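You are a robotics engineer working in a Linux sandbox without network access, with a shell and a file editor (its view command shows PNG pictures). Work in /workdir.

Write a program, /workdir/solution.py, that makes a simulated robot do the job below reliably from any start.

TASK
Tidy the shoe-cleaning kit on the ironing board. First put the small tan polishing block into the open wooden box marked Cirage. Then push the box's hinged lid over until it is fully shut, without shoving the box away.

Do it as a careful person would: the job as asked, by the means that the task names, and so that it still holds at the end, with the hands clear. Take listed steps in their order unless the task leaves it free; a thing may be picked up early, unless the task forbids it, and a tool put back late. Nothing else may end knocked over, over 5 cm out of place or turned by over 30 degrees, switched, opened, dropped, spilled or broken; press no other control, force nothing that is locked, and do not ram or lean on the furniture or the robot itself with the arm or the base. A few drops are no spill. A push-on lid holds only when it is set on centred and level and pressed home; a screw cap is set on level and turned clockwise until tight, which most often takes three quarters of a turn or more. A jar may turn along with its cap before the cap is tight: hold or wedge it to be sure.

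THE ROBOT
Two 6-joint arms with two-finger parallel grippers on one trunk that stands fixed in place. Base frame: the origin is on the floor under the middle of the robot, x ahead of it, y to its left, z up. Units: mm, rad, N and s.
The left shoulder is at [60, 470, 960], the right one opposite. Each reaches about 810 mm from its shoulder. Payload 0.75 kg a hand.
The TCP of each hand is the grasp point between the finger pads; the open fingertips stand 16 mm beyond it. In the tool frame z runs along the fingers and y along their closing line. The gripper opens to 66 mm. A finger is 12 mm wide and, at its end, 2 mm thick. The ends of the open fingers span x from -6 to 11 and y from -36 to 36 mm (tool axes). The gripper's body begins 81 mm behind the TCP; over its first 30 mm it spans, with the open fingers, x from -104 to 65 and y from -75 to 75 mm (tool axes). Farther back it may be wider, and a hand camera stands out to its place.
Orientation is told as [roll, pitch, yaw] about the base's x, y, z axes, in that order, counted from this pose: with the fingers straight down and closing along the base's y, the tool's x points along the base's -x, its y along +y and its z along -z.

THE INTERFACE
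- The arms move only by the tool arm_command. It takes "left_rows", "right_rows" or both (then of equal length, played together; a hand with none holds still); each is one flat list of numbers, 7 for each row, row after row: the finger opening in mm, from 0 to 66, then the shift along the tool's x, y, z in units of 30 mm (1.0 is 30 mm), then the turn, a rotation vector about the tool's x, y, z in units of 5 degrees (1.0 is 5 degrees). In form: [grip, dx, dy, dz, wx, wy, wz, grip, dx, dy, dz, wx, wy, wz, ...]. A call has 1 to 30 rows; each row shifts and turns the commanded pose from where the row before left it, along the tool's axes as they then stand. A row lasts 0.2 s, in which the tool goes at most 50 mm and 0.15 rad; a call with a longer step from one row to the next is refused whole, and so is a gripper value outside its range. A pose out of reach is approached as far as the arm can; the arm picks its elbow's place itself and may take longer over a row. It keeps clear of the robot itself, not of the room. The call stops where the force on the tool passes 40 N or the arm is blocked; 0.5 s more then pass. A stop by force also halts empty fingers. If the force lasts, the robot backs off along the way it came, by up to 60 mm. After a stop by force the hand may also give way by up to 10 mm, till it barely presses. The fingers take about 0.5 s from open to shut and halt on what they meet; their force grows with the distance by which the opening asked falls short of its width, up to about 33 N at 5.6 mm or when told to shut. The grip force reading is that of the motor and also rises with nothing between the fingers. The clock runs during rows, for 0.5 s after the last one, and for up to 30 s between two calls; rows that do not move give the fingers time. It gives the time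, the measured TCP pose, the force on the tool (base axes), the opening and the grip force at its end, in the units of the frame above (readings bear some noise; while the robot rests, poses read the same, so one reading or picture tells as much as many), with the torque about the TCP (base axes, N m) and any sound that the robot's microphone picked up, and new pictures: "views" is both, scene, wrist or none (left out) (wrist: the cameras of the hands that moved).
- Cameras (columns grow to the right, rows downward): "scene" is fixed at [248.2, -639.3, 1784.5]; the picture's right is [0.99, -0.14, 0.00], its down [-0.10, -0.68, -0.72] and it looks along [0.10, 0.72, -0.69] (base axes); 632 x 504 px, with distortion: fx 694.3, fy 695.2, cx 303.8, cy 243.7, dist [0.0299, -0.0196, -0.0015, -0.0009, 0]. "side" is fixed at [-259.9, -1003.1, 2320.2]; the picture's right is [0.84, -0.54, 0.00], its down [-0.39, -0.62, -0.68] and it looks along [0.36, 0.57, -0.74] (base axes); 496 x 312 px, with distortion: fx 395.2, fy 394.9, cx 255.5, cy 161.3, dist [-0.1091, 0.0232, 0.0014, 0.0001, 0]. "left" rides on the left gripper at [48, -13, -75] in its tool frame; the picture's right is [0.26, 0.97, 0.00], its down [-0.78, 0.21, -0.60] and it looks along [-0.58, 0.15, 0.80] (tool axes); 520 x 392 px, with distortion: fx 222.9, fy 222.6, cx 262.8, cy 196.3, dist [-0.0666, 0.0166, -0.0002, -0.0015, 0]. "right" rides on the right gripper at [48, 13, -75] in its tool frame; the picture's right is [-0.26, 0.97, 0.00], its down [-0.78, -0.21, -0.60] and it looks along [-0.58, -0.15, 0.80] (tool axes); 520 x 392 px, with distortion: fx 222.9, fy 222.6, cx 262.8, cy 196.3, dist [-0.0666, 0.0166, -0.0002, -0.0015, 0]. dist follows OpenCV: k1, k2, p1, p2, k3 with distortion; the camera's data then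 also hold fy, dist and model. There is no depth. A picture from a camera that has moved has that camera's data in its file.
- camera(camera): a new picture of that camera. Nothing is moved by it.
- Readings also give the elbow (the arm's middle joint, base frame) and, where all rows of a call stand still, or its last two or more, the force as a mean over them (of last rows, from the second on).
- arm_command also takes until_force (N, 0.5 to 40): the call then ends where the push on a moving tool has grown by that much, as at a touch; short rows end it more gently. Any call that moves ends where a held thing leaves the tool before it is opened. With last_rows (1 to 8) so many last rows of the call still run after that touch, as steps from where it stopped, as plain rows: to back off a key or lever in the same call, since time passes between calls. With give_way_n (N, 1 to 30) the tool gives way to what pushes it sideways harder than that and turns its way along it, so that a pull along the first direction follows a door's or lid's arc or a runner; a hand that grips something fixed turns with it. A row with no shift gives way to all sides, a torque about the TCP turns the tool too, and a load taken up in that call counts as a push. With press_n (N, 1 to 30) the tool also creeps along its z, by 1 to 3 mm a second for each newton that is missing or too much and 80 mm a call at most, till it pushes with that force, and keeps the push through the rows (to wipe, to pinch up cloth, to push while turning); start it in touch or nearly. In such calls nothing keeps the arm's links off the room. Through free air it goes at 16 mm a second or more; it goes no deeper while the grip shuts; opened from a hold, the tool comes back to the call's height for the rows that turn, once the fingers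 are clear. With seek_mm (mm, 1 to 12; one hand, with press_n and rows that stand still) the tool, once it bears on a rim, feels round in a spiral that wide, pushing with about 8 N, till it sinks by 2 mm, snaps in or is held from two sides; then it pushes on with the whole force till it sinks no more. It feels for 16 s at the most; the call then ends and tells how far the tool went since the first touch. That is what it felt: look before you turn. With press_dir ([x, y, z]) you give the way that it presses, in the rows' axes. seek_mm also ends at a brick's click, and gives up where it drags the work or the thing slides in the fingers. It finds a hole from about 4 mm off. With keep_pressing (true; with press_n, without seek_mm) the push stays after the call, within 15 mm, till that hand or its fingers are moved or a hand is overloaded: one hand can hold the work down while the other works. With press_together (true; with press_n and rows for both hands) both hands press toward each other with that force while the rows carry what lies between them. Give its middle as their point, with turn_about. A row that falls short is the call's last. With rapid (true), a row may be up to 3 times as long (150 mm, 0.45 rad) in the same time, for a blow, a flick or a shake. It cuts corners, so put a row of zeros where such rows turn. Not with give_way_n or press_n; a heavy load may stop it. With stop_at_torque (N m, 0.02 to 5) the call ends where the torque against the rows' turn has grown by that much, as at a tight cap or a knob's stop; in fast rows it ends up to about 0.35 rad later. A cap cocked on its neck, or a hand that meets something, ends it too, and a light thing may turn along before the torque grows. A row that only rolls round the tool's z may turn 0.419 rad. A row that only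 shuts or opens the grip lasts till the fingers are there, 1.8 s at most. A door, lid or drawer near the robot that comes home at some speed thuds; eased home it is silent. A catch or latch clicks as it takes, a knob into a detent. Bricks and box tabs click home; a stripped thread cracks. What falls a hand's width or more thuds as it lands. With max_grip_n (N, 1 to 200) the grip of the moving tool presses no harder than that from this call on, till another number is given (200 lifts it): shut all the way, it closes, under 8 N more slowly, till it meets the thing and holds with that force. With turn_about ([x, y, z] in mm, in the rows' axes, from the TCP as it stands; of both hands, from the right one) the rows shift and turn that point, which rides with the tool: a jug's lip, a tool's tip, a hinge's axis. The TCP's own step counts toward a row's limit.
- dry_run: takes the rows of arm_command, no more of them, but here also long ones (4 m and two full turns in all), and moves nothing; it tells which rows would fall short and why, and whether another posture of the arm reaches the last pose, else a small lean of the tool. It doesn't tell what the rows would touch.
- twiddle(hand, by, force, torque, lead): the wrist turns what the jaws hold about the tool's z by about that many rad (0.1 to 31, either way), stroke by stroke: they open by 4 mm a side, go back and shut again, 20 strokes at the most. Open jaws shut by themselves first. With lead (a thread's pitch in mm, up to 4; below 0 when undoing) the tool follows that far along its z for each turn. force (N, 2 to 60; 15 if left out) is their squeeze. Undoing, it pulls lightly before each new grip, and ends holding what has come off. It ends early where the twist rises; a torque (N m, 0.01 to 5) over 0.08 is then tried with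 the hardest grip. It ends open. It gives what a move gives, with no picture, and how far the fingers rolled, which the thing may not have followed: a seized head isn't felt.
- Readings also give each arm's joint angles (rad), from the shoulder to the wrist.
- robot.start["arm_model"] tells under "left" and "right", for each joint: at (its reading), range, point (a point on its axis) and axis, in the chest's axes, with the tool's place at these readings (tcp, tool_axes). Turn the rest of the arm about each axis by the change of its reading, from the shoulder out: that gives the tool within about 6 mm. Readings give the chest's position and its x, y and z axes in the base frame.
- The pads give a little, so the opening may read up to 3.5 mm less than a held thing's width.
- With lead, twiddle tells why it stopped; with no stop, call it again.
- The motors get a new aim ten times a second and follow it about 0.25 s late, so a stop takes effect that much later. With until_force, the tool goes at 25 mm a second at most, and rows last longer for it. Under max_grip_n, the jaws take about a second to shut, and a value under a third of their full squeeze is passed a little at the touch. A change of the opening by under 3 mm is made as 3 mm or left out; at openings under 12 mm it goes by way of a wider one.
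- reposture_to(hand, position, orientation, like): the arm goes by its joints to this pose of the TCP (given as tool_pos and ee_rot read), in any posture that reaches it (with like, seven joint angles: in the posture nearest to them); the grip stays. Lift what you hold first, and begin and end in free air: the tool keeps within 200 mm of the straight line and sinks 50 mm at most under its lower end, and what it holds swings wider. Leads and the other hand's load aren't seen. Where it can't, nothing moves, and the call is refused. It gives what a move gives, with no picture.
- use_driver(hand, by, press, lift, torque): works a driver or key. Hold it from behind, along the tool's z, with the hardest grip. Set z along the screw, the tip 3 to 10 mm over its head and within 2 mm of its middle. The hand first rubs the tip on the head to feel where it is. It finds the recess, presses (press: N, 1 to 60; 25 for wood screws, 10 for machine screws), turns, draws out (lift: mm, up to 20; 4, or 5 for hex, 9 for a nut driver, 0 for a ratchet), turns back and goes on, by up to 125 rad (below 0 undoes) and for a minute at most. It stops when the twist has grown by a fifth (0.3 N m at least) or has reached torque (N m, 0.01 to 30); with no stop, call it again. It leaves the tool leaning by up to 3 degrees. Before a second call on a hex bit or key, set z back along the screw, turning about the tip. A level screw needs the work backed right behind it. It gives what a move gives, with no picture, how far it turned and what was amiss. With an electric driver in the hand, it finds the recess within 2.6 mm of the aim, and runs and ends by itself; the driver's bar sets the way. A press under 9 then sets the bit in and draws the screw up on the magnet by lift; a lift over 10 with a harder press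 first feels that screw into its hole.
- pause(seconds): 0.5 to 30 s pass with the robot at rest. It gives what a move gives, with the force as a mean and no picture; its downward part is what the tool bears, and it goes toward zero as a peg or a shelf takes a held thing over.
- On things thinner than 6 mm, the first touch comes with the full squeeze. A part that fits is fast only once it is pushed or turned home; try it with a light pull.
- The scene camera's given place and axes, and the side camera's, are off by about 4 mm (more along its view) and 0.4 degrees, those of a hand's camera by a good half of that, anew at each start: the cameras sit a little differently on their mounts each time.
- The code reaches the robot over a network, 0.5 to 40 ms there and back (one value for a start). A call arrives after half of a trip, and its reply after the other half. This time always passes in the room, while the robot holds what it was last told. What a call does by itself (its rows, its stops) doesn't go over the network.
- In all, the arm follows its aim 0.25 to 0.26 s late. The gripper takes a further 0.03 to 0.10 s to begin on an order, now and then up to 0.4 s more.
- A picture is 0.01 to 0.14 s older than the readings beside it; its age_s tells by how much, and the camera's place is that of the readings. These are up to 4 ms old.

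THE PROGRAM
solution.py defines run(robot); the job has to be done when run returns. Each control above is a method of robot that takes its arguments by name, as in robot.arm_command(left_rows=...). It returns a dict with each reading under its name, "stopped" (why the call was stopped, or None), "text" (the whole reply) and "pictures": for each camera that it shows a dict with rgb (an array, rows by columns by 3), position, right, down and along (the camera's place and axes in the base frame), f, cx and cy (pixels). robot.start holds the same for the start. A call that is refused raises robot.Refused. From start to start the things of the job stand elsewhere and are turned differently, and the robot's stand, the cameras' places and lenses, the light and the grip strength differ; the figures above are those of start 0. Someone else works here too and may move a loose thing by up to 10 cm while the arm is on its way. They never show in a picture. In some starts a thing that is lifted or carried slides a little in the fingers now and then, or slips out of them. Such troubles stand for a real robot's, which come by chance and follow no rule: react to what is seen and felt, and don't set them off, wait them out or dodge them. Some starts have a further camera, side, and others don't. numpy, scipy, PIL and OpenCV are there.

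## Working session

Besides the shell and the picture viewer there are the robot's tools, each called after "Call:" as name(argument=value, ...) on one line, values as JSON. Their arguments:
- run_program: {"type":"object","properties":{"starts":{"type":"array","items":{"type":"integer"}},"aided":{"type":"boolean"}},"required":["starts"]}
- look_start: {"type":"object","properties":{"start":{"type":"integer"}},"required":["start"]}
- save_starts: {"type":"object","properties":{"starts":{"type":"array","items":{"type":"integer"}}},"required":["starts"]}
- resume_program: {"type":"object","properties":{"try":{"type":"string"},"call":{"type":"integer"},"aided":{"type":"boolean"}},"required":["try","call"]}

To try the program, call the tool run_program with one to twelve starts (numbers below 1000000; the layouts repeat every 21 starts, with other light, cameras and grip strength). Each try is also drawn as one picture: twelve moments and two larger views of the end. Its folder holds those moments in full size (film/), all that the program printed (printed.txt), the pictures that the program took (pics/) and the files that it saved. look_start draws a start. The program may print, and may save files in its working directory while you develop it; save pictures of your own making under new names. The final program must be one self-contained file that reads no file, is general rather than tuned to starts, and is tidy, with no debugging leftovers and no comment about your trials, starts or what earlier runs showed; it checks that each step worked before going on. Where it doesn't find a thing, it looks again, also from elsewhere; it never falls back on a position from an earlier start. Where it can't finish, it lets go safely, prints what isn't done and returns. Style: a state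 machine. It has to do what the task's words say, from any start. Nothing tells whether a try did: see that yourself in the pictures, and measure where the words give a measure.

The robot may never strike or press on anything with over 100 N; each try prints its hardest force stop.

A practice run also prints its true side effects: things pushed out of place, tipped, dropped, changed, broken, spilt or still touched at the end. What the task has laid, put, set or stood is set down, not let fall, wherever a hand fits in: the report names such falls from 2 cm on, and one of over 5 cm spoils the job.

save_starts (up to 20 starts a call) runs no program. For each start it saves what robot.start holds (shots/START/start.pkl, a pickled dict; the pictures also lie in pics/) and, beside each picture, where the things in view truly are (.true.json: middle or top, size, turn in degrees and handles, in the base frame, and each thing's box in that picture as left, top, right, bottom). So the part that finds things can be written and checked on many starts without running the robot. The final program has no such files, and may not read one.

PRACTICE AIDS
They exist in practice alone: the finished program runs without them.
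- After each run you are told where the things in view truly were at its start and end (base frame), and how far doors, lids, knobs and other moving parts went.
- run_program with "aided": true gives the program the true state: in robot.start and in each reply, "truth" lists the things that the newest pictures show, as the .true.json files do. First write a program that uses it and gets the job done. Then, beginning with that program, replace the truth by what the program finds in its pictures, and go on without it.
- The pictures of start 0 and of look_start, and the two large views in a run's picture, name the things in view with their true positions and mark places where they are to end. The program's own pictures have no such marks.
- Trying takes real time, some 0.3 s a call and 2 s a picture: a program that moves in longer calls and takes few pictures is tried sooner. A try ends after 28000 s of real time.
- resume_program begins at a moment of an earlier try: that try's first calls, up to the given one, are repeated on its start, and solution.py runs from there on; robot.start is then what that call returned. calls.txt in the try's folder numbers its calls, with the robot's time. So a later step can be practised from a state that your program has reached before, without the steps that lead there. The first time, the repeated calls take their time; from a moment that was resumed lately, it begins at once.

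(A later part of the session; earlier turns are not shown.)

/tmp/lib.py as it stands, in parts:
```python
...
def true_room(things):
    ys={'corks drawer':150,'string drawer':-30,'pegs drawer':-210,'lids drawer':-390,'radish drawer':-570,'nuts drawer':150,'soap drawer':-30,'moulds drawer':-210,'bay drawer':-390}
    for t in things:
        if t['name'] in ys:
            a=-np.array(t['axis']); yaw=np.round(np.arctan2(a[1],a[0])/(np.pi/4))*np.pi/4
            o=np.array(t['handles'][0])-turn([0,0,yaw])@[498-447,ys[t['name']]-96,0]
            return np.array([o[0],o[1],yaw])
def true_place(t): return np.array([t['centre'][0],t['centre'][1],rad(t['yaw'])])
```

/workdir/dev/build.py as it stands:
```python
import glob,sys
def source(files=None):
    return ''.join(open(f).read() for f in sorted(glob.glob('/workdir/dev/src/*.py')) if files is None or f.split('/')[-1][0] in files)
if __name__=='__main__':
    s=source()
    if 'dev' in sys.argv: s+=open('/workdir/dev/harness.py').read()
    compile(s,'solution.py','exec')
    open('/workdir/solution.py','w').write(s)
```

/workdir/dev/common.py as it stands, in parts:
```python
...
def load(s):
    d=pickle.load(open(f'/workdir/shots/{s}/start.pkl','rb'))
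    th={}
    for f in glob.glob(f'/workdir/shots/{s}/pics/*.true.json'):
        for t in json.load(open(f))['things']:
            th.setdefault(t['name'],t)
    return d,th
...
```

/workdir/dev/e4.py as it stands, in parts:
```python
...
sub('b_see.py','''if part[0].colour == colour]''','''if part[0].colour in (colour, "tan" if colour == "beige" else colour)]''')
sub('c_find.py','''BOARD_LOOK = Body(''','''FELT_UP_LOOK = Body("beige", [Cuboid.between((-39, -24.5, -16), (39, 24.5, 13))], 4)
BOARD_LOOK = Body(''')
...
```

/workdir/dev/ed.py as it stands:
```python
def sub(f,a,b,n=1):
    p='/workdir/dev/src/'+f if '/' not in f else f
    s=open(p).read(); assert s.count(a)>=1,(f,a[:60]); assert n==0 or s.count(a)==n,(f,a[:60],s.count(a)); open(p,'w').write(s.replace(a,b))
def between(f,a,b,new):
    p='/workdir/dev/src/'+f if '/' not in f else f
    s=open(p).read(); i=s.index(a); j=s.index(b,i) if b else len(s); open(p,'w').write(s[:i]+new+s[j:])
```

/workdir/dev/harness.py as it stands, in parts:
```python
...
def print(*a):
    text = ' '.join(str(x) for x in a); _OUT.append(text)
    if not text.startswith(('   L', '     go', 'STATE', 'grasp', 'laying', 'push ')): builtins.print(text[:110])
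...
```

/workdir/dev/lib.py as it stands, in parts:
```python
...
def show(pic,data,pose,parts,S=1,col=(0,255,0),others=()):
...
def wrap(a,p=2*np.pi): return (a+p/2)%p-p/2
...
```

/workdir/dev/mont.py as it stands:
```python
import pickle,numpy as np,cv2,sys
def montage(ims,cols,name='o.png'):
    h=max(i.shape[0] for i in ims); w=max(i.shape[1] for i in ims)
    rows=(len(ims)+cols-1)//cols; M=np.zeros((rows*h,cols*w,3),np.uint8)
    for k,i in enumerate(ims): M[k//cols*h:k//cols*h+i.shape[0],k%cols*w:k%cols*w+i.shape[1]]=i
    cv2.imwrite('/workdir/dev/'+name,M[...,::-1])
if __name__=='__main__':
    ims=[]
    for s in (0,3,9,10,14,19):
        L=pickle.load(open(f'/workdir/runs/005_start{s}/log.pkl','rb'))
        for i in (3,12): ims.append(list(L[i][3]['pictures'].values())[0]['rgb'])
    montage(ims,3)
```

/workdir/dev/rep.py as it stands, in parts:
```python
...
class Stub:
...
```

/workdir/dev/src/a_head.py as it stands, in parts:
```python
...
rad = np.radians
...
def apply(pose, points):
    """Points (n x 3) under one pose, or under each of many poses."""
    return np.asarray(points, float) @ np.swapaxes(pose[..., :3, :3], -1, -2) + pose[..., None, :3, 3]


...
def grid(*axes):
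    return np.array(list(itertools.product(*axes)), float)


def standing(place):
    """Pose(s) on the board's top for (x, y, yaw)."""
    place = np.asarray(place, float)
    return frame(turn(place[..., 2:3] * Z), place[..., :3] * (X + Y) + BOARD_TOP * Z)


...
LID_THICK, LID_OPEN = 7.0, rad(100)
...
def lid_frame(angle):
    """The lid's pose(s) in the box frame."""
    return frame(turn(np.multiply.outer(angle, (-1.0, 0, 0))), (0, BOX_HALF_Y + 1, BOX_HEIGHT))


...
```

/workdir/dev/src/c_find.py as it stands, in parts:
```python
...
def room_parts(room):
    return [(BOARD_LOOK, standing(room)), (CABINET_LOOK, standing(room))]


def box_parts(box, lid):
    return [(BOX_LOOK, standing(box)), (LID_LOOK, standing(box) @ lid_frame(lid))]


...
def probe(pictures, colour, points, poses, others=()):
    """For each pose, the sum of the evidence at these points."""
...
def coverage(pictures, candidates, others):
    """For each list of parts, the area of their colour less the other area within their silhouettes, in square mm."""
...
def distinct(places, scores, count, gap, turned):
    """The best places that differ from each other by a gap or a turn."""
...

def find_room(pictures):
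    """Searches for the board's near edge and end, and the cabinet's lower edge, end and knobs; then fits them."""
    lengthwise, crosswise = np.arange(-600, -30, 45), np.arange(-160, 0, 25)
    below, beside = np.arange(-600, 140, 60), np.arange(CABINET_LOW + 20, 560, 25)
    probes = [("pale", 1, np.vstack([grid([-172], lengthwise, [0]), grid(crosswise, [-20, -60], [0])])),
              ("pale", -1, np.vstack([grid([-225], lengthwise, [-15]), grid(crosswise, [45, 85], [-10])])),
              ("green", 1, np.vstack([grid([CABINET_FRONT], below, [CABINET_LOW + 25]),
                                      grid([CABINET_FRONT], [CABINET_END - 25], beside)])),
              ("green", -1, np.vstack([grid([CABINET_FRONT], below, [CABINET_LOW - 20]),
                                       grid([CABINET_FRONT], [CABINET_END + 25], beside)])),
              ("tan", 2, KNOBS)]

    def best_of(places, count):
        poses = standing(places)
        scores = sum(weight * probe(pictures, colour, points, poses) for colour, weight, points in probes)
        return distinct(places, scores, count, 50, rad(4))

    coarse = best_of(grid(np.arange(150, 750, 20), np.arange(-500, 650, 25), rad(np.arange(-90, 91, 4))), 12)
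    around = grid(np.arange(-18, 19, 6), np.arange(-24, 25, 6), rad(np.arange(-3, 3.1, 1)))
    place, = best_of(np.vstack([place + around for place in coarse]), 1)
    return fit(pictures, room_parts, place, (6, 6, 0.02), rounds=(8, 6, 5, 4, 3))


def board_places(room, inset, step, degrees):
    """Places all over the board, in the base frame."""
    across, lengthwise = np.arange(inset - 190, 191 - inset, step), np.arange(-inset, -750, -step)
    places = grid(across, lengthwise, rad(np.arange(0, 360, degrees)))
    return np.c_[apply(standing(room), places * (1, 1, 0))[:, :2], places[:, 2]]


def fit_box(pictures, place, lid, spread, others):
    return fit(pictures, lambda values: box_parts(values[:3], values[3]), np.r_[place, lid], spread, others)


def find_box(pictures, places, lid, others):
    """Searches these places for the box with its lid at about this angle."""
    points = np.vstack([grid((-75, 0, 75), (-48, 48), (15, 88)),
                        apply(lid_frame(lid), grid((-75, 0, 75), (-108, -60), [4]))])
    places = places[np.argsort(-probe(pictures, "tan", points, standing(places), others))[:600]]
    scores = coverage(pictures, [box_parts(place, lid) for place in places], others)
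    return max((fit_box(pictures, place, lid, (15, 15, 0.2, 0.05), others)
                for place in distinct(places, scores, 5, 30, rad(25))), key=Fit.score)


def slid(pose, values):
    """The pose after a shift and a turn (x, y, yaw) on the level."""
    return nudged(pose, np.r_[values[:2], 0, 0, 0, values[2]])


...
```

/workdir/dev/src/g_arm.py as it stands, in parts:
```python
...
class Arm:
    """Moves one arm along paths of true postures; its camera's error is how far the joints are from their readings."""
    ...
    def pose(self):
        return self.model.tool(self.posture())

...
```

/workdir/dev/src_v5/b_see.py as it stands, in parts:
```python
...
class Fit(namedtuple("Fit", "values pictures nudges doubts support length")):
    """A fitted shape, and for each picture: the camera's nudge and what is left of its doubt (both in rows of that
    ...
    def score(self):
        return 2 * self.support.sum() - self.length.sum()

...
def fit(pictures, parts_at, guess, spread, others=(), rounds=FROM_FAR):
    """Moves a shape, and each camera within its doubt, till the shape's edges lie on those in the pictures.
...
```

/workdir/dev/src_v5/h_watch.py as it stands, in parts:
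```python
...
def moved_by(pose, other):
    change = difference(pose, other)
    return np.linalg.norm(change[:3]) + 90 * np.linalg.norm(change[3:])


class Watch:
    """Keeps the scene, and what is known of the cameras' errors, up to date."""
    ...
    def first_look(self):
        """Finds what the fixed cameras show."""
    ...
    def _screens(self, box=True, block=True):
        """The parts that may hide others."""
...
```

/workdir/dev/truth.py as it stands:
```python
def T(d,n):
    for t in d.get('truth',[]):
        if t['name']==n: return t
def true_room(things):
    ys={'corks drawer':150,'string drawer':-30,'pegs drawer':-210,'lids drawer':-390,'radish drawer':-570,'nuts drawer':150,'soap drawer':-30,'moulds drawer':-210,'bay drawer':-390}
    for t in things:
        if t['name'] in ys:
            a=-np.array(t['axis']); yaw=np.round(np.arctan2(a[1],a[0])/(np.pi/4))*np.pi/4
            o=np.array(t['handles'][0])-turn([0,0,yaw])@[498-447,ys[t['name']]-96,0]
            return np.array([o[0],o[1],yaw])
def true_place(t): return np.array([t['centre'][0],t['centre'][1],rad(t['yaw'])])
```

View /workdir/dev/o.png

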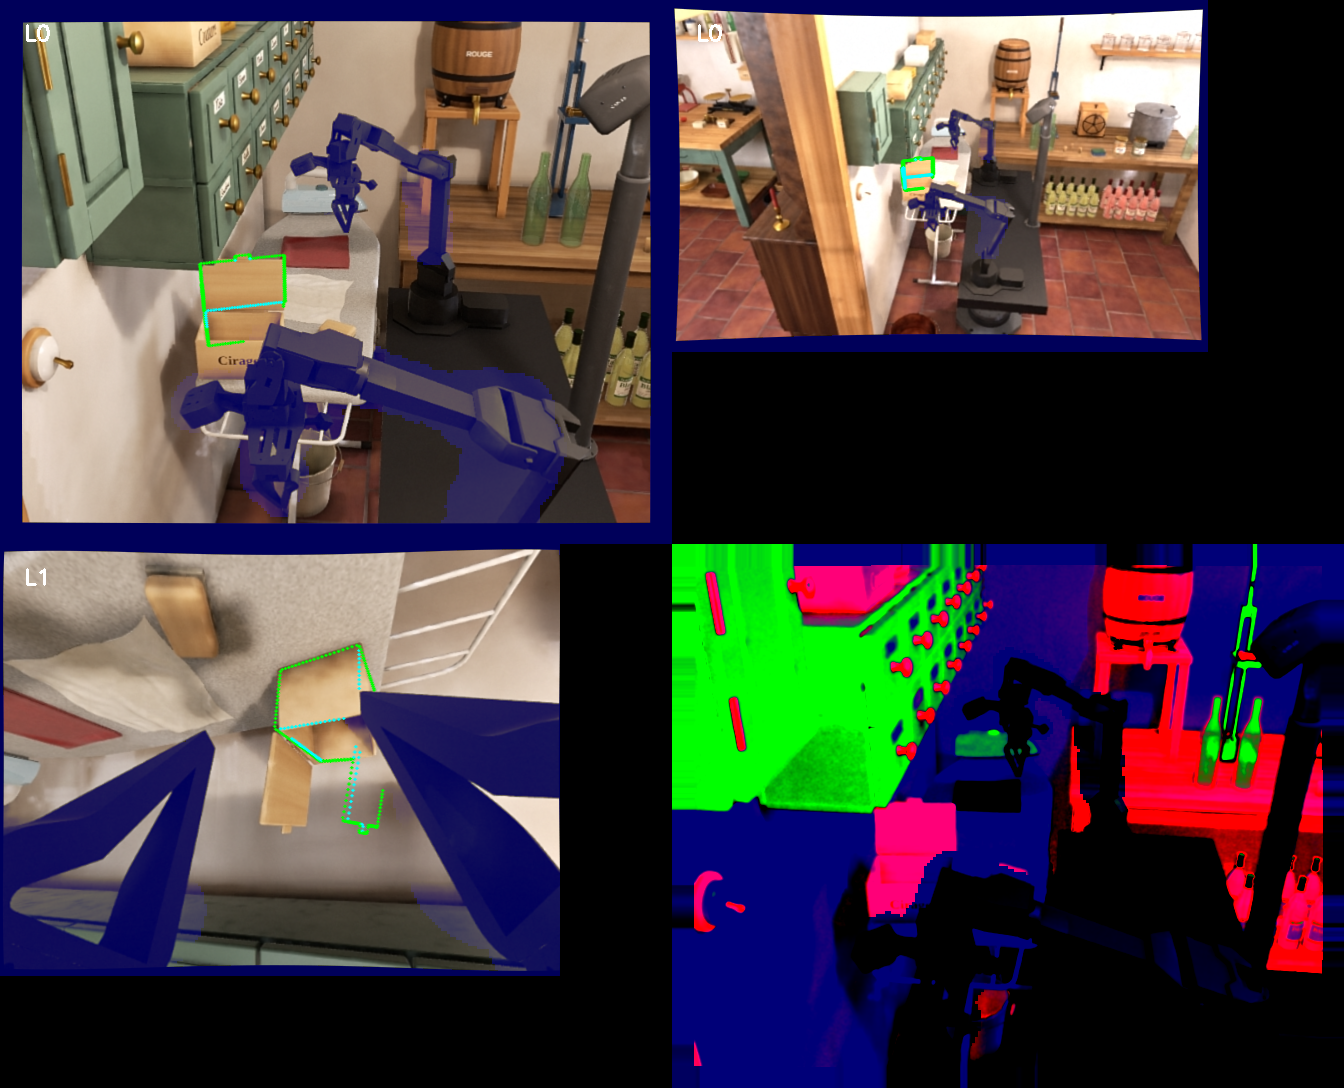

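Call:
save_starts(starts=[1000,1001,1002,1003,1004,1005,1006,1007,1008,1009,1010,1011,1012,1013,1014,1015,1016,1017,1018,1019])

```text
shots/1000: start.pkl, pics/000_scene.true.json, pics/000_right.true.json, pics/000_left.true.json, pics/000_side.true.json
shots/1001: start.pkl, pics/000_scene.true.json, pics/000_right.true.json, pics/000_left.true.json, pics/000_side.true.json
shots/1002: start.pkl, pics/000_scene.true.json, pics/000_right.true.json, pics/000_left.true.json, pics/000_side.true.json
shots/1003: start.pkl, pics/000_scene.true.json, pics/000_right.true.json, pics/000_left.true.json, pics/000_side.true.json
shots/1004: start.pkl, pics/000_scene.true.json, pics/000_right.true.json, pics/000_left.true.json, pics/000_side.true.json
shots/1005: start.pkl, pics/000_scene.true.json, pics/000_right.true.json, pics/000_left.true.json, pics/000_side.true.json
shots/1006: start.pkl, pics/000_scene.true.json, pics/000_right.true.json, pics/000_left.true.json, pics/000_side.true.json
shots/1007: start.pkl, pics/000_scene.true.json, pics/000_right.true.json, pics/000_left.true.json, pics/000_side.true.json
shots/1008: start.pkl, pics/000_scene.true.json, pics/000_right.true.json, pics/000_left.true.json, pics/000_side.true.json
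shots/1009: start.pkl, pics/000_scene.true.json, pics/000_right.true.json, pics/000_left.true.json, pics/000_side.true.json
shots/1010: start.pkl, pics/000_scene.true.json, pics/000_right.true.json, pics/000_left.true.json, pics/000_side.true.json
shots/1011: start.pkl, pics/000_scene.true.json, pics/000_right.true.json, pics/000_left.true.json, pics/000_side.true.json
shots/1012: start.pkl, pics/000_scene.true.json, pics/000_right.true.json, pics/000_left.true.json, pics/000_side.true.json
shots/1013: start.pkl, pics/000_scene.true.json, pics/000_right.true.json, pics/000_left.true.json, pics/000_side.true.json
shots/1014: start.pkl, pics/000_scene.true.json, pics/000_right.true.json, pics/000_left.true.json, pics/000_side.true.json
shots/1015: start.pkl, pics/000_scene.true.json, pics/000_right.true.json, pics/000_left.true.json, pics/000_side.true.json
shots/1016: start.pkl, pics/000_scene.true.json, pics/000_right.true.json, pics/000_left.true.json, pics/000_side.true.json
shots/1017: start.pkl, pics/000_scene.true.json, pics/000_right.true.json, pics/000_left.true.json, pics/000_side.true.json
shots/1018: start.pkl, pics/000_scene.true.json, pics/000_right.true.json, pics/000_left.true.json, pics/000_side.true.json
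shots/1019: start.pkl, pics/000_scene.true.json, pics/000_right.true.json, pics/000_left.true.json, pics/000_side.true.json
```

```bash
cd /workdir/dev; cat lib.py | head -40; cat ../common.py common.py 2>/dev/null | head -20
```

```text
import pickle,sys,time
from build import source
exec(source(globals().get('FILES','abcd'))); exec(open('/workdir/dev/truth.py').read())
from common import load
from mont import montage
np.set_printoptions(precision=1,suppress=True,linewidth=200)
DOWN=np.diag([-1.,1,-1])
def tool_of(d,side): return frame(Rotation.from_euler('xyz',d[side+'_ee_rot']).as_matrix()@DOWN,d[side+'_tool_pos'])
def show(pic,data,pose,parts,S=1,col=(0,255,0),others=()):
    lens=np.array([[data['f'],0,data['cx']],[0,data['fy'],data['cy']],[0,0,1]]); ideal=lens.copy(); ideal[:2,2]=pic.centre
    maps=cv2.initUndistortRectifyMap(lens,np.array(data['dist'],float),None,ideal,pic.size,cv2.CV_32FC1)
    im=cv2.remap(data['rgb'],*maps,cv2.INTER_LINEAR); im[...,2][pic.seen==0]=np.maximum(im[...,2][pic.seen==0],90)
    im=cv2.resize(im,None,fx=S,fy=S,interpolation=cv2.INTER_CUBIC)
    if not parts: return im
    ix,nn,ly=contours(pic,pose,parts,list(others)); P=edge_points(parts)[ix]
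    for (u,v),l in zip((pic.project(P,pose)+.5)*S-.5,ly):
        cv2.circle(im,(int(u*4),int(v*4)),4,(0,255,255) if l=='light' else col,-1,cv2.LINE_AA,2)
    return im
def robot_spheres(st,d):
    out=[]
    for side in ('left','right'):
        m=ArmModel(st,side); links,cen,r=m.body(d[side+'_grip_width']); L=m.links(np.array(d[side+'_joint angles'])[m.joints])[0,links]
        out.append(np.c_[(L[:,:3,:3]@cen[...,None])[...,0]+L[:,:3,3],r+12])
    return np.vstack(out)
FS=[2.5,2.5,2.5,.003,.003,.003]
def fixed_pics(st,d,names):
    sp=robot_spheres(st,d)
    return [Picture(d['pictures'][n],Camera(FS),lambda e,n=n:nudged(given_pose(d['pictures'][n]),e),sp) for n in names if n in d['pictures']]
def wrap(a,p=2*np.pi): return (a+p/2)%p-p/2
def hand_pic(st,d,side,cam=None):
    cam=cam or Camera((.012,.012,.012,.045,.035,.05))
    m=ArmModel(st,side); q=np.array(d[side+'_joint angles'])[m.joints]; tool=m.tool(q+cam.error)
    h=hand_spheres(d[side+'_grip_width'],m.camera[1])[:30]; sp=np.c_[apply(tool,h[:,:3]),h[:,3]+3]
    mount=inverse(m.tool(q))@given_pose(d['pictures'][side])
    return Picture(d['pictures'][side],cam,lambda e:m.tool(q+e)@mount,sp)
import pickle, json, glob, os, numpy as np
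def load(s):
    d=pickle.load(open(f'/workdir/shots/{s}/start.pkl','rb'))
    th={}
    for f in glob.glob(f'/workdir/shots/{s}/pics/*.true.json'):
        for t in json.load(open(f))['things']:
            th.setdefault(t['name'],t)
    return d,th
import cv2
def Rz(a):
    c,s=np.cos(a),np.sin(a); return np.array([[c,-s,0],[s,c,0],[0,0,1.]])
def proj(p,P):
    R=np.array([p['right'],p['down'],p['along']]); Q=(np.asarray(P,float)-p['position'])@R.T
    x,y=Q[...,0]/Q[...,2],Q[...,1]/Q[...,2]
    k1,k2,p1,p2,k3=p['dist']; r2=x*x+y*y; g=1+k1*r2+k2*r2*r2+k3*r2**3
    xd=x*g+2*p1*x*y+p2*(r2+2*x*x); yd=y*g+p1*(r2+2*y*y)+2*p2*x*y
    return np.stack([p['f']*xd+p['cx'],p['fy']*yd+p['cy']],-1)
def ray(p,uv):
    K=np.array([[p['f'],0,p['cx']],[0,p['fy'],p['cy']],[0,0,1]])
    n=cv2.undistortPoints(np.array(uv,float).reshape(-1,1,2),K,np.array(p['dist'],float)).reshape(-1,2)
```

Call:
save_starts(starts=[1020,1021,1022,1023,1024,1025,1026,1027,1028,1029,1030,1031,1032,1033,1034,1035,1036,1037,1038,1039])

```text
shots/1020: start.pkl, pics/000_scene.true.json, pics/000_right.true.json, pics/000_left.true.json, pics/000_side.true.json
shots/1021: start.pkl, pics/000_scene.true.json, pics/000_right.true.json, pics/000_left.true.json, pics/000_side.true.json
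shots/1022: start.pkl, pics/000_scene.true.json, pics/000_right.true.json, pics/000_left.true.json, pics/000_side.true.json
shots/1023: start.pkl, pics/000_scene.true.json, pics/000_right.true.json, pics/000_left.true.json, pics/000_side.true.json
shots/1024: start.pkl, pics/000_scene.true.json, pics/000_right.true.json, pics/000_left.true.json, pics/000_side.true.json
shots/1025: start.pkl, pics/000_scene.true.json, pics/000_right.true.json, pics/000_left.true.json, pics/000_side.true.json
shots/1026: start.pkl, pics/000_scene.true.json, pics/000_right.true.json, pics/000_left.true.json, pics/000_side.true.json
shots/1027: start.pkl, pics/000_scene.true.json, pics/000_right.true.json, pics/000_left.true.json, pics/000_side.true.json
shots/1028: start.pkl, pics/000_scene.true.json, pics/000_right.true.json, pics/000_left.true.json, pics/000_side.true.json
shots/1029: start.pkl, pics/000_scene.true.json, pics/000_right.true.json, pics/000_left.true.json, pics/000_side.true.json
shots/1030: start.pkl, pics/000_scene.true.json, pics/000_right.true.json, pics/000_left.true.json, pics/000_side.true.json
shots/1031: start.pkl, pics/000_scene.true.json, pics/000_right.true.json, pics/000_left.true.json, pics/000_side.true.json
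shots/1032: start.pkl, pics/000_scene.true.json, pics/000_right.true.json, pics/000_left.true.json, pics/000_side.true.json
shots/1033: start.pkl, pics/000_scene.true.json, pics/000_right.true.json, pics/000_left.true.json, pics/000_side.true.json
shots/1034: start.pkl, pics/000_scene.true.json, pics/000_right.true.json, pics/000_left.true.json, pics/000_side.true.json
shots/1035: start.pkl, pics/000_scene.true.json, pics/000_right.true.json, pics/000_left.true.json, pics/000_side.true.json
shots/1036: start.pkl, pics/000_scene.true.json, pics/000_right.true.json, pics/000_left.true.json, pics/000_side.true.json
shots/1037: start.pkl, pics/000_scene.true.json, pics/000_right.true.json, pics/000_left.true.json, pics/000_side.true.json
shots/1038: start.pkl, pics/000_scene.true.json, pics/000_right.true.json, pics/000_left.true.json, pics/000_side.true.json
shots/1039: start.pkl, pics/000_scene.true.json, pics/000_right.true.json, pics/000_left.true.json, pics/000_side.true.json
```

Call:
save_starts(starts=[1040,1041,1042,1043,1044,1045,1046,1047,1048,1049,1050,1051,1052,1053,1054,1055,1056,1057,1058,1059])

```text
shots/1040: start.pkl, pics/000_scene.true.json, pics/000_right.true.json, pics/000_left.true.json, pics/000_side.true.json
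shots/1041: start.pkl, pics/000_scene.true.json, pics/000_right.true.json, pics/000_left.true.json, pics/000_side.true.json
shots/1042: start.pkl, pics/000_scene.true.json, pics/000_right.true.json, pics/000_left.true.json, pics/000_side.true.json
shots/1043: start.pkl, pics/000_scene.true.json, pics/000_right.true.json, pics/000_left.true.json, pics/000_side.true.json
shots/1044: start.pkl, pics/000_scene.true.json, pics/000_right.true.json, pics/000_left.true.json, pics/000_side.true.json
shots/1045: start.pkl, pics/000_scene.true.json, pics/000_right.true.json, pics/000_left.true.json, pics/000_side.true.json
shots/1046: start.pkl, pics/000_scene.true.json, pics/000_right.true.json, pics/000_left.true.json, pics/000_side.true.json
shots/1047: start.pkl, pics/000_scene.true.json, pics/000_right.true.json, pics/000_left.true.json, pics/000_side.true.json
shots/1048: start.pkl, pics/000_scene.true.json, pics/000_right.true.json, pics/000_left.true.json, pics/000_side.true.json
shots/1049: start.pkl, pics/000_scene.true.json, pics/000_right.true.json, pics/000_left.true.json, pics/000_side.true.json
shots/1050: start.pkl, pics/000_scene.true.json, pics/000_right.true.json, pics/000_left.true.json, pics/000_side.true.json
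shots/1051: start.pkl, pics/000_scene.true.json, pics/000_right.true.json, pics/000_left.true.json, pics/000_side.true.json
shots/1052: start.pkl, pics/000_scene.true.json, pics/000_right.true.json, pics/000_left.true.json, pics/000_side.true.json
shots/1053: start.pkl, pics/000_scene.true.json, pics/000_right.true.json, pics/000_left.true.json, pics/000_side.true.json
shots/1054: start.pkl, pics/000_scene.true.json, pics/000_right.true.json, pics/000_left.true.json, pics/000_side.true.json
shots/1055: start.pkl, pics/000_scene.true.json, pics/000_right.true.json, pics/000_left.true.json, pics/000_side.true.json
shots/1056: start.pkl, pics/000_scene.true.json, pics/000_right.true.json, pics/000_left.true.json, pics/000_side.true.json
shots/1057: start.pkl, pics/000_scene.true.json, pics/000_right.true.json, pics/000_left.true.json, pics/000_side.true.json
shots/1058: start.pkl, pics/000_scene.true.json, pics/000_right.true.json, pics/000_left.true.json, pics/000_side.true.json
shots/1059: start.pkl, pics/000_scene.true.json, pics/000_right.true.json, pics/000_left.true.json, pics/000_side.true.json
```

Call:
save_starts(starts=[1060,1061,1062,1063,1064,1065,1066,1067,1068,1069,1070,1071,1072,1073,1074,1075,1076,1077,1078,511])

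```text
shots/1060: start.pkl, pics/000_scene.true.json, pics/000_right.true.json, pics/000_left.true.json, pics/000_side.true.json
shots/1061: start.pkl, pics/000_scene.true.json, pics/000_right.true.json, pics/000_left.true.json, pics/000_side.true.json
shots/1062: start.pkl, pics/000_scene.true.json, pics/000_right.true.json, pics/000_left.true.json, pics/000_side.true.json
shots/1063: start.pkl, pics/000_scene.true.json, pics/000_right.true.json, pics/000_left.true.json, pics/000_side.true.json
shots/1064: start.pkl, pics/000_scene.true.json, pics/000_right.true.json, pics/000_left.true.json, pics/000_side.true.json
shots/1065: start.pkl, pics/000_scene.true.json, pics/000_right.true.json, pics/000_left.true.json, pics/000_side.true.json
shots/1066: start.pkl, pics/000_scene.true.json, pics/000_right.true.json, pics/000_left.true.json, pics/000_side.true.json
shots/1067: start.pkl, pics/000_scene.true.json, pics/000_right.true.json, pics/000_left.true.json, pics/000_side.true.json
shots/1068: start.pkl, pics/000_scene.true.json, pics/000_right.true.json, pics/000_left.true.json, pics/000_side.true.json
shots/1069: start.pkl, pics/000_scene.true.json, pics/000_right.true.json, pics/000_left.true.json, pics/000_side.true.json
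shots/1070: start.pkl, pics/000_scene.true.json, pics/000_right.true.json, pics/000_left.true.json, pics/000_side.true.json
shots/1071: start.pkl, pics/000_scene.true.json, pics/000_right.true.json, pics/000_left.true.json, pics/000_side.true.json
shots/1072: start.pkl, pics/000_scene.true.json, pics/000_right.true.json, pics/000_left.true.json, pics/000_side.true.json
shots/1073: start.pkl, pics/000_scene.true.json, pics/000_right.true.json, pics/000_left.true.json, pics/000_side.true.json
shots/1074: start.pkl, pics/000_scene.true.json, pics/000_right.true.json, pics/000_left.true.json, pics/000_side.true.json
shots/1075: start.pkl, pics/000_scene.true.json, pics/000_right.true.json, pics/000_left.true.json, pics/000_side.true.json
shots/1076: start.pkl, pics/000_scene.true.json, pics/000_right.true.json, pics/000_left.true.json, pics/000_side.true.json
shots/1077: start.pkl, pics/000_scene.true.json, pics/000_right.true.json, pics/000_left.true.json, pics/000_side.true.json
shots/1078: start.pkl, pics/000_scene.true.json, pics/000_right.true.json, pics/000_left.true.json, pics/000_side.true.json
shots/511: start.pkl, pics/000_scene.true.json, pics/000_right.true.json, pics/000_left.true.json, pics/000_side.true.json
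```

```bash
cd /workdir/dev; export OMP_NUM_THREADS=1; cat > t_first.py <<'EOF'
# first look on saved starts: python t_first.py 'starts' [noside]
from rep import *
def first(s,noside):
    st,th=load(s)
    if noside: st['pictures'].pop('side',None)
    r=Stub(st); arms=[Arm(r,x) for x in('left','right')]; w=Watch(r,arms); w.first_look(); return st,th,w
if __name__=='__main__':
  n=0; bad=0; nob=0; t=time.time()
  for s in eval(sys.argv[1]):
    st,th,w=first(s,len(sys.argv)>2); sc=w.scene; n+=1
    tb=true_place(th['shoe polish box']); tr=true_room(list(th.values()))
    eb=999 if sc.box is None else moved_by(standing(sc.box),standing(tb)); er=moved_by(standing(sc.room),standing(tr))
    ek=-1 if sc.block is None else 888 if 'felt polishing block' not in th else np.linalg.norm(sc.block[:2,3]-th['felt polishing block']['centre'][:2])
    nob+=ek<0
    if eb>25 or er>25 or ek>20: bad+=1; print(s,s%21,'side' in st['pictures'],'room %.0f box %.0f block %.0f'%(er,eb,ek),flush=True)
  print(bad,'bad of',n,'no block',nob,'time %.1f'%((time.time()-t)/n))
EOF
(python t_first.py '[*range(1000,1079),511]' > a.txt 2>&1 &  python t_first.py '[*range(1000,1079),511]' noside > b.txt 2>&1; wait); cat a.txt b.txt
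```

```text
1015 7 True room 14 box 427 block 13
511 7 True room 6 box 398 block -1
2 bad of 80 no block 1 time 3.0
1043 14 False room 195 box 999 block -1
1049 20 False room 24 box 25 block 28
1055 5 False room 23 box 22 block 25
1074 3 False room 45 box 14 block 10
1075 4 False room 32 box 15 block 13
5 bad of 80 no block 3 time 2.0
```

```bash
cd /workdir/dev; export OMP_NUM_THREADS=1; cat > t_cand.py <<'EOF'
from t_first import *
print(sum('side' in load(s)[0]['pictures'] for s in range(1000,1079)))
for s in eval(sys.argv[1]):
    st,th=load(s); r=Stub(st); w=Watch(r,[Arm(r,x) for x in('left','right')]); sc=w.scene; sc.room=find_room(w.first_pictures).values
    tb=true_place(th['shoe polish box']); pics=w.pictures; others=w._screens(box=False); lid=LID_OPEN
    places=board_places(sc.room,40,14,10)
    points = np.vstack([grid((-75, 0, 75), (-48, 48), (15, 88)), apply(lid_frame(lid), grid((-75, 0, 75), (-108, -60), [4]))])
    pr=probe(pics,"tan",points,standing(places),others); o=np.argsort(-pr)
    d=np.linalg.norm((places[o]-tb)[:,:2],axis=1)+100*np.abs(wrap(places[o,2]-tb[2])); print(s,'rank of true',np.flatnonzero(d<25)[:5])
    places=places[o[:600]]; scores=coverage(pics,[box_parts(p,lid) for p in places],others)
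    for p in distinct(places,scores,6,30,rad(25))+[tb]:
        f=fit_box(pics,p,lid,(15,15,.2,.05),others)
        print('  ',np.r_[(p-tb)[:2],np.degrees(wrap(p[2]-tb[2]))],'->',np.r_[(f.values[:2]-tb[:2]),np.degrees(wrap(f.values[2]-tb[2])),np.degrees(f.values[3])],f.support,f.length,'score %.0f'%f.score(),'cov %.0f %.0f'%tuple(coverage(pics,[box_parts(p,lid),box_parts(f.values[:3],f.values[3])],others)))
EOF
python t_cand.py '[511,1015]'
```

```text
79
511 rank of true [ 732  951  999 1007 1008]
   [  27.1 -146.8 -165. ] -> [  26.8 -153.5 -166.8   96.3] [68.2 22.5] [96.2 29.4] score 56 cov 62252 62559
   [  13.1 -118.8 -175. ] -> [  23.7 -143.  -166.8   94.8] [69.1 23. ] [96.3 30.1] score 58 cov 59471 63611
   [  41.  -174.8 -165. ] -> [  30.4 -165.7 -166.9   98.5] [66.1 21.8] [94.1 28.6] score 53 cov 58051 61700
   [  27.1  -90.8 -165. ] -> [  23.7 -134.2 -166.4   93.7] [71.6 23.1] [99.1 30.3] score 60 cov 57891 64193
   [  41.1 -118.8 -145. ] -> [  26.9 -144.5 -166.4   95.1] [69.3 22.5] [95.5 29.6] score 59 cov 57077 63883
   [  41.  -216.8   75. ] -> [  36.6 -226.1   65.4   99.9] [30.4 15.1] [81.2 26.7] score -17 cov 55249 54770
   [0. 0. 0.] -> [  0.8  -2.2  -1.9 101. ] [97.1 35.2] [131.1  50.6] score 83 cov 70109 70433
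1015 rank of true [ 865  909 1068 1238 1396]
   [  33.1 -160.8 -165. ] -> [  30.3 -172.3 -168.5   92.6] [95.1 39.6] [134.   47.5] score 88 cov 69211 68423
   [  47.  -188.9 -165. ] -> [  36.3 -186.3 -168.    97.3] [88.1 34.1] [128.4  43.4] score 73 cov 67018 66289
   [  47.2 -132.9 -155. ] -> [  43.2 -168.3 -157.3   96.2] [82.1 30.9] [135.4  40.2] score 50 cov 64652 69348
   [  19.3 -118.8 -165. ] -> [  24.6 -158.9 -169.2   89.2] [106.1  40.5] [142.1  48.3] score 103 cov 60796 69248
   [  33.1 -160.8  165. ] -> [  28.9 -170.8 -169.2   91.6] [103.1  39.2] [141.5  47. ] score 96 cov 59269 68099
   [  47.  -188.9  165. ] -> [  34.5 -185.8 -169.1   96.9] [97.  37.2] [136.9  46.6] score 85 cov 58351 66087
   [0. 0. 0.] -> [  2.8 -14.4  -0.9 100.8] [127.1  46.3] [173.1  65.1] score 109 cov 66207 68324
```

```bash
cd /workdir/dev; export OMP_NUM_THREADS=1; cat > t_v.py <<'EOF'
from t_first import *
ims=[]
for s in (1043,1074):
    st,th,w=first(s,True); sc=w.scene; tr=true_room(list(th.values())); print(sc.room*(1,1,57.3),tr*(1,1,57.3))
    for n,p in zip(st['pictures'],w.first_pictures):
        if n=='scene' or s==1043: ims.append(show(p,st['pictures'][n],p.pose(),room_parts(sc.room)))
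    for pl in (sc.room,tr):
        f=fit(w.first_pictures, room_parts, pl, (6, 6, 0.02), rounds=(8, 6, 5, 4, 3)); print(list(st['pictures']),f.values*(1,1,57.3),f.support,f.length)
montage(ims,2)
EOF
python t_v.py
```

```text
[433.4 -97.4   0.7] [447.  96.  -0.]
['scene', 'right', 'left'] [436.8 -95.9   0. ] [79.7 61.4  0. ] [135.7  68.    0. ]
['scene', 'right', 'left'] [441.6  94.   -0.2] [109.9  34.1   7.4] [142.  35.  13.]
[401.3 -92.2  -4.2] [397. -54.  -0.]
['scene', 'right', 'left'] [397.3 -90.8  -4.4] [43.5 12.7  0. ] [93.4 52.   0. ]
['scene', 'right', 'left'] [396.3 -49.2  -0.2] [59.9 47.8  0. ] [88.3 58.   0. ]
```

View /workdir/dev/o.png

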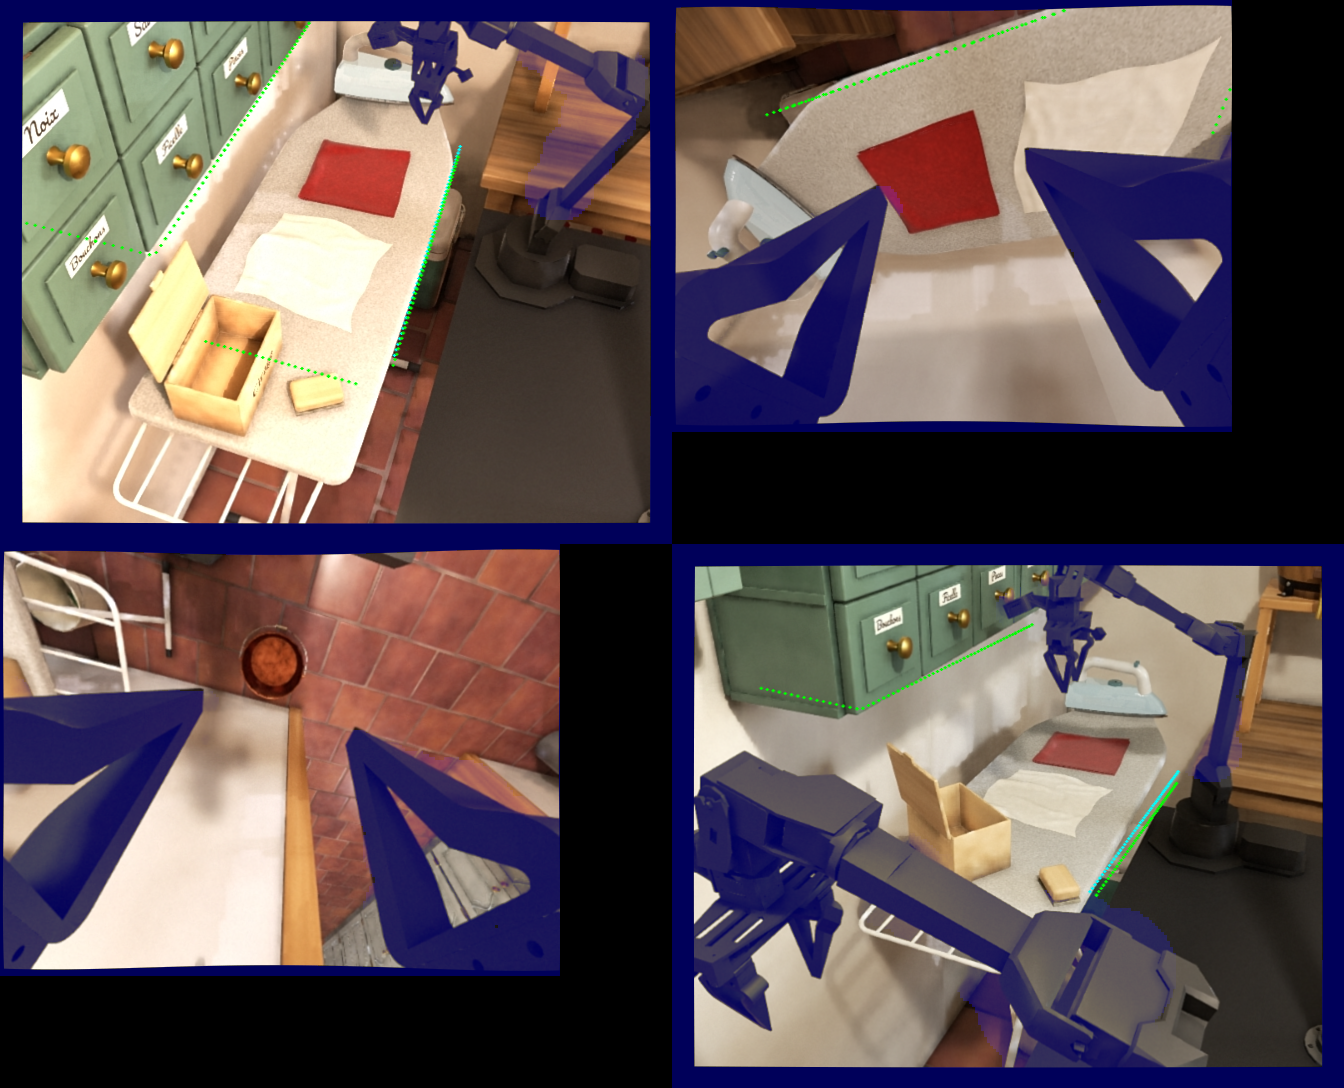

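```bash
cd /workdir/dev; export OMP_NUM_THREADS=1; cat > t_e.py <<'EOF'
from ed import *
sub('c_find.py','''    place, = best_of(np.vstack([place + around for place in coarse]), 1)
    return fit(pictures, room_parts, place, (6, 6, 0.02), rounds=(8, 6, 5, 4, 3))
''','''    return max((fit(pictures, room_parts, place, (10, 10, 0.03), rounds=(12, 12, 8, 6, 5, 4, 3))
                for place in best_of(np.vstack([place + around for place in coarse]), 8)), key=Fit.score)
''')
between('c_find.py','''    places = places[np.argsort(-probe(pictures, "tan", points, standing(places), others))[:600]]''','''

def slid(''','''    places = places[np.argsort(-probe(pictures, "tan", points, standing(places), others))]
    sectors, starts = np.floor(places[:, 2] / rad(30)), []
    for sector in set(sectors):
        likely = places[sectors == sector][:100]
        scores = coverage(pictures, [box_parts(place, lid) for place in likely], others)
        starts.append((scores.max(), *likely[scores.argmax()]))
    return max((fit_box(pictures, place, lid, (15, 15, 0.2, 0.05), others) for _, *place in sorted(starts)[-6:]),
               key=Fit.score)
''')
sub('c_find.py','''"""Searches these places for the box with its lid at about this angle."""''','''"""Searches these places for the box with its lid at about this angle, giving every way it may face a chance."""''')
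EOF
python t_e.py; sed -i 's/    nob+=ek<0/    nob+=ek<0; ag.append((round(A[-1],2),s,round(eb)))/; s/  n=0; bad=0/  A=[]; ag=[]; _t=Fit.teach_cameras; Fit.teach_cameras=lambda f:(A.append(float(f.agreement())),_t(f)); n=0; bad=0/' t_first.py; echo "  print(sorted(ag)[:25])" >> t_first.py; (python t_first.py '[*range(1000,1079),511,*range(40)]' > a.txt 2>&1 &  python t_first.py '[*range(1000,1079),511,*range(40)]' noside > b.txt 2>&1; wait); cat a.txt b.txt
```

```text
1017 9 True room 112 box 4 block 5
1039 10 True room 116 box 7 block 6
1042 13 True room 58 box 2 block 2
1044 15 True room 130 box 8 block 6
1060 10 True room 121 box 7 block 7
1065 15 True room 122 box 5 block 7
6 bad of 120 no block 1 time 3.5
[(0.72, 1001, 8), (0.72, 1043, 5), (0.72, 1051, 6), (0.73, 511, 6), (0.73, 1015, 19), (0.73, 1022, 4), (0.74, 1021, 4), (0.74, 1036, 1), (0.74, 1054, 4), (0.76, 32, 7), (0.76, 1033, 5), (0.76, 1039, 7), (0.77, 1016, 11), (0.77, 1057, 6), (0.77, 1062, 12), (0.78, 4, 2), (0.78, 14, 5), (0.78, 37, 3), (0.78, 1038, 3), (0.78, 1061, 8), (0.78, 1064, 7), (0.78, 1078, 7), (0.79, 0, 2), (0.79, 13, 4), (0.79, 25, 2)]
1001 14 False room 127 box 11 block 9
1025 17 False room 35 box 12 block 7
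1043 14 False room 8 box 289 block -1
1049 20 False room 25 box 25 block 29
1053 3 False room 38 box 2 block 0
1055 5 False room 29 box 19 block 22
1060 10 False room 125 box 18 block 16
1074 3 False room 41 box 2 block 1
1076 5 False room 10 box 21 block 21
9 9 False room 128 box 4 block 3
23 2 False room 54 box 1 block 1
30 9 False room 124 box 11 block 11
34 13 False room 80 box 5 block 6
13 bad of 120 no block 3 time 2.3
[(0.6, 1043, 289), (0.62, 1068, 4), (0.68, 1051, 17), (0.72, 1001, 11), (0.73, 37, 2), (0.73, 511, 5), (0.73, 1015, 19), (0.73, 1022, 7), (0.73, 1061, 16), (0.74, 1038, 3), (0.74, 1054, 16), (0.75, 32, 12), (0.75, 1036, 6), (0.75, 1046, 8), (0.76, 28, 7), (0.76, 1005, 4), (0.76, 1008, 12), (0.76, 1021, 5), (0.76, 1078, 12), (0.77, 1039, 13), (0.78, 38, 7), (0.78, 1027, 5), (0.78, 1033, 7), (0.79, 20, 10), (0.79, 1016, 11)]
```

```bash
cd /workdir/dev; export OMP_NUM_THREADS=1; cat > t_room.py <<'EOF'
from rep import *
import inspect,re
src=source('c'); i=src.index('def find_room'); j=src.index('    return max((fit(pictures, room_parts')
exec(src[i:j]+'''    out=[]
    for place in best_of(np.vstack([place + around for place in coarse]), 8):
        f=fit(pictures, room_parts, place, (10, 10, 0.03), rounds=(12, 12, 8, 6, 5, 4, 3))
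        P=[[probe([p], colour, points, standing(np.array([place,f.values]))) for p in pictures] for colour, weight, points in probes]
        out.append((place,f.values,f.support,f.length,np.array(P)))
    return out
''')
res={}
for s in [*range(1000,1079),511,*range(40)]:
    st,th=load(s)
    if sys.argv[1]=='n': st['pictures'].pop('side')
    r=Stub(st); w=Watch(r,[Arm(r,x) for x in('left','right')])
    res[s]=(true_room(list(th.values())),list(st['pictures']),find_room(w.first_pictures))
pickle.dump(res,open('room_%s.pkl'%sys.argv[1],'wb'))
EOF
(python t_room.py n > a.txt 2>&1 &  python t_room.py s > b.txt 2>&1; wait); cat a.txt b.txt
cat > t_room2.py <<'EOF'
from rep import *
D={k:pickle.load(open('room_%s.pkl'%k,'rb')) for k in 'ns'}
W=np.array([1,-1,1,-1,2])
for k in 'ns':
  print(k,'best possible',np.sort([min(moved_by(standing(c[1]),standing(t)) for c in C) for t,_,C in D[k].values()])[-4:])
  for stage in (0,1):
    for we in (0,0.05,0.1,0.2,0.4):
      e={}
      for s,(t,names,C) in D[k].items():
        sc=[W@c[4][:,:,stage].sum(axis=1)+we*(2*c[2].sum()-c[3].sum()) for c in C]
        e[s]=moved_by(standing(C[int(np.argmax(sc))][1]),standing(t))
      print(' ',stage,we,[(s,round(v)) for s,v in e.items() if v>24], 'mean %.1f'%np.mean(list(e.values())))
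EOF
python t_room2.py
```

```text
n best possible [17.2 21.2 25.4 29.2]
  0 0 [(1043, 179), (1049, 25), (1053, 29), (1055, 24), (23, 54)] mean 10.8
  0 0.05 [(1043, 179), (1049, 25), (1053, 29), (1055, 24), (23, 54)] mean 10.8
  0 0.1 [(1025, 35), (1043, 168), (1049, 25), (1053, 29), (1055, 24), (23, 54)] mean 10.9
  0 0.2 [(1025, 35), (1043, 168), (1049, 25), (1053, 29), (1055, 24), (23, 54)] mean 11.0
  0 0.4 [(1025, 35), (1049, 25), (1053, 29), (1055, 24), (23, 54)] mean 9.7
  1 0 [(1004, 45), (1043, 179), (1049, 25), (1053, 29), (1055, 24)] mean 11.3
  1 0.05 [(1004, 45), (1043, 179), (1049, 25), (1053, 29), (1055, 24)] mean 11.3
  1 0.1 [(1004, 45), (1043, 179), (1049, 25), (1053, 29), (1055, 24)] mean 11.1
  1 0.2 [(1004, 45), (1025, 35), (1049, 25), (1053, 29), (1055, 24)] mean 9.7
  1 0.4 [(1025, 35), (1049, 25), (1053, 29), (1055, 29)] mean 9.4
s best possible [11.1 11.2 11.9 16.2]
  0 0 [] mean 6.1
  0 0.05 [] mean 6.1
  0 0.1 [] mean 6.1
  0 0.2 [] mean 6.1
  0 0.4 [] mean 6.1
  1 0 [(1046, 25)] mean 6.9
  1 0.05 [] mean 6.7
  1 0.1 [] mean 6.7
  1 0.2 [] mean 6.6
  1 0.4 [] mean 6.6
```

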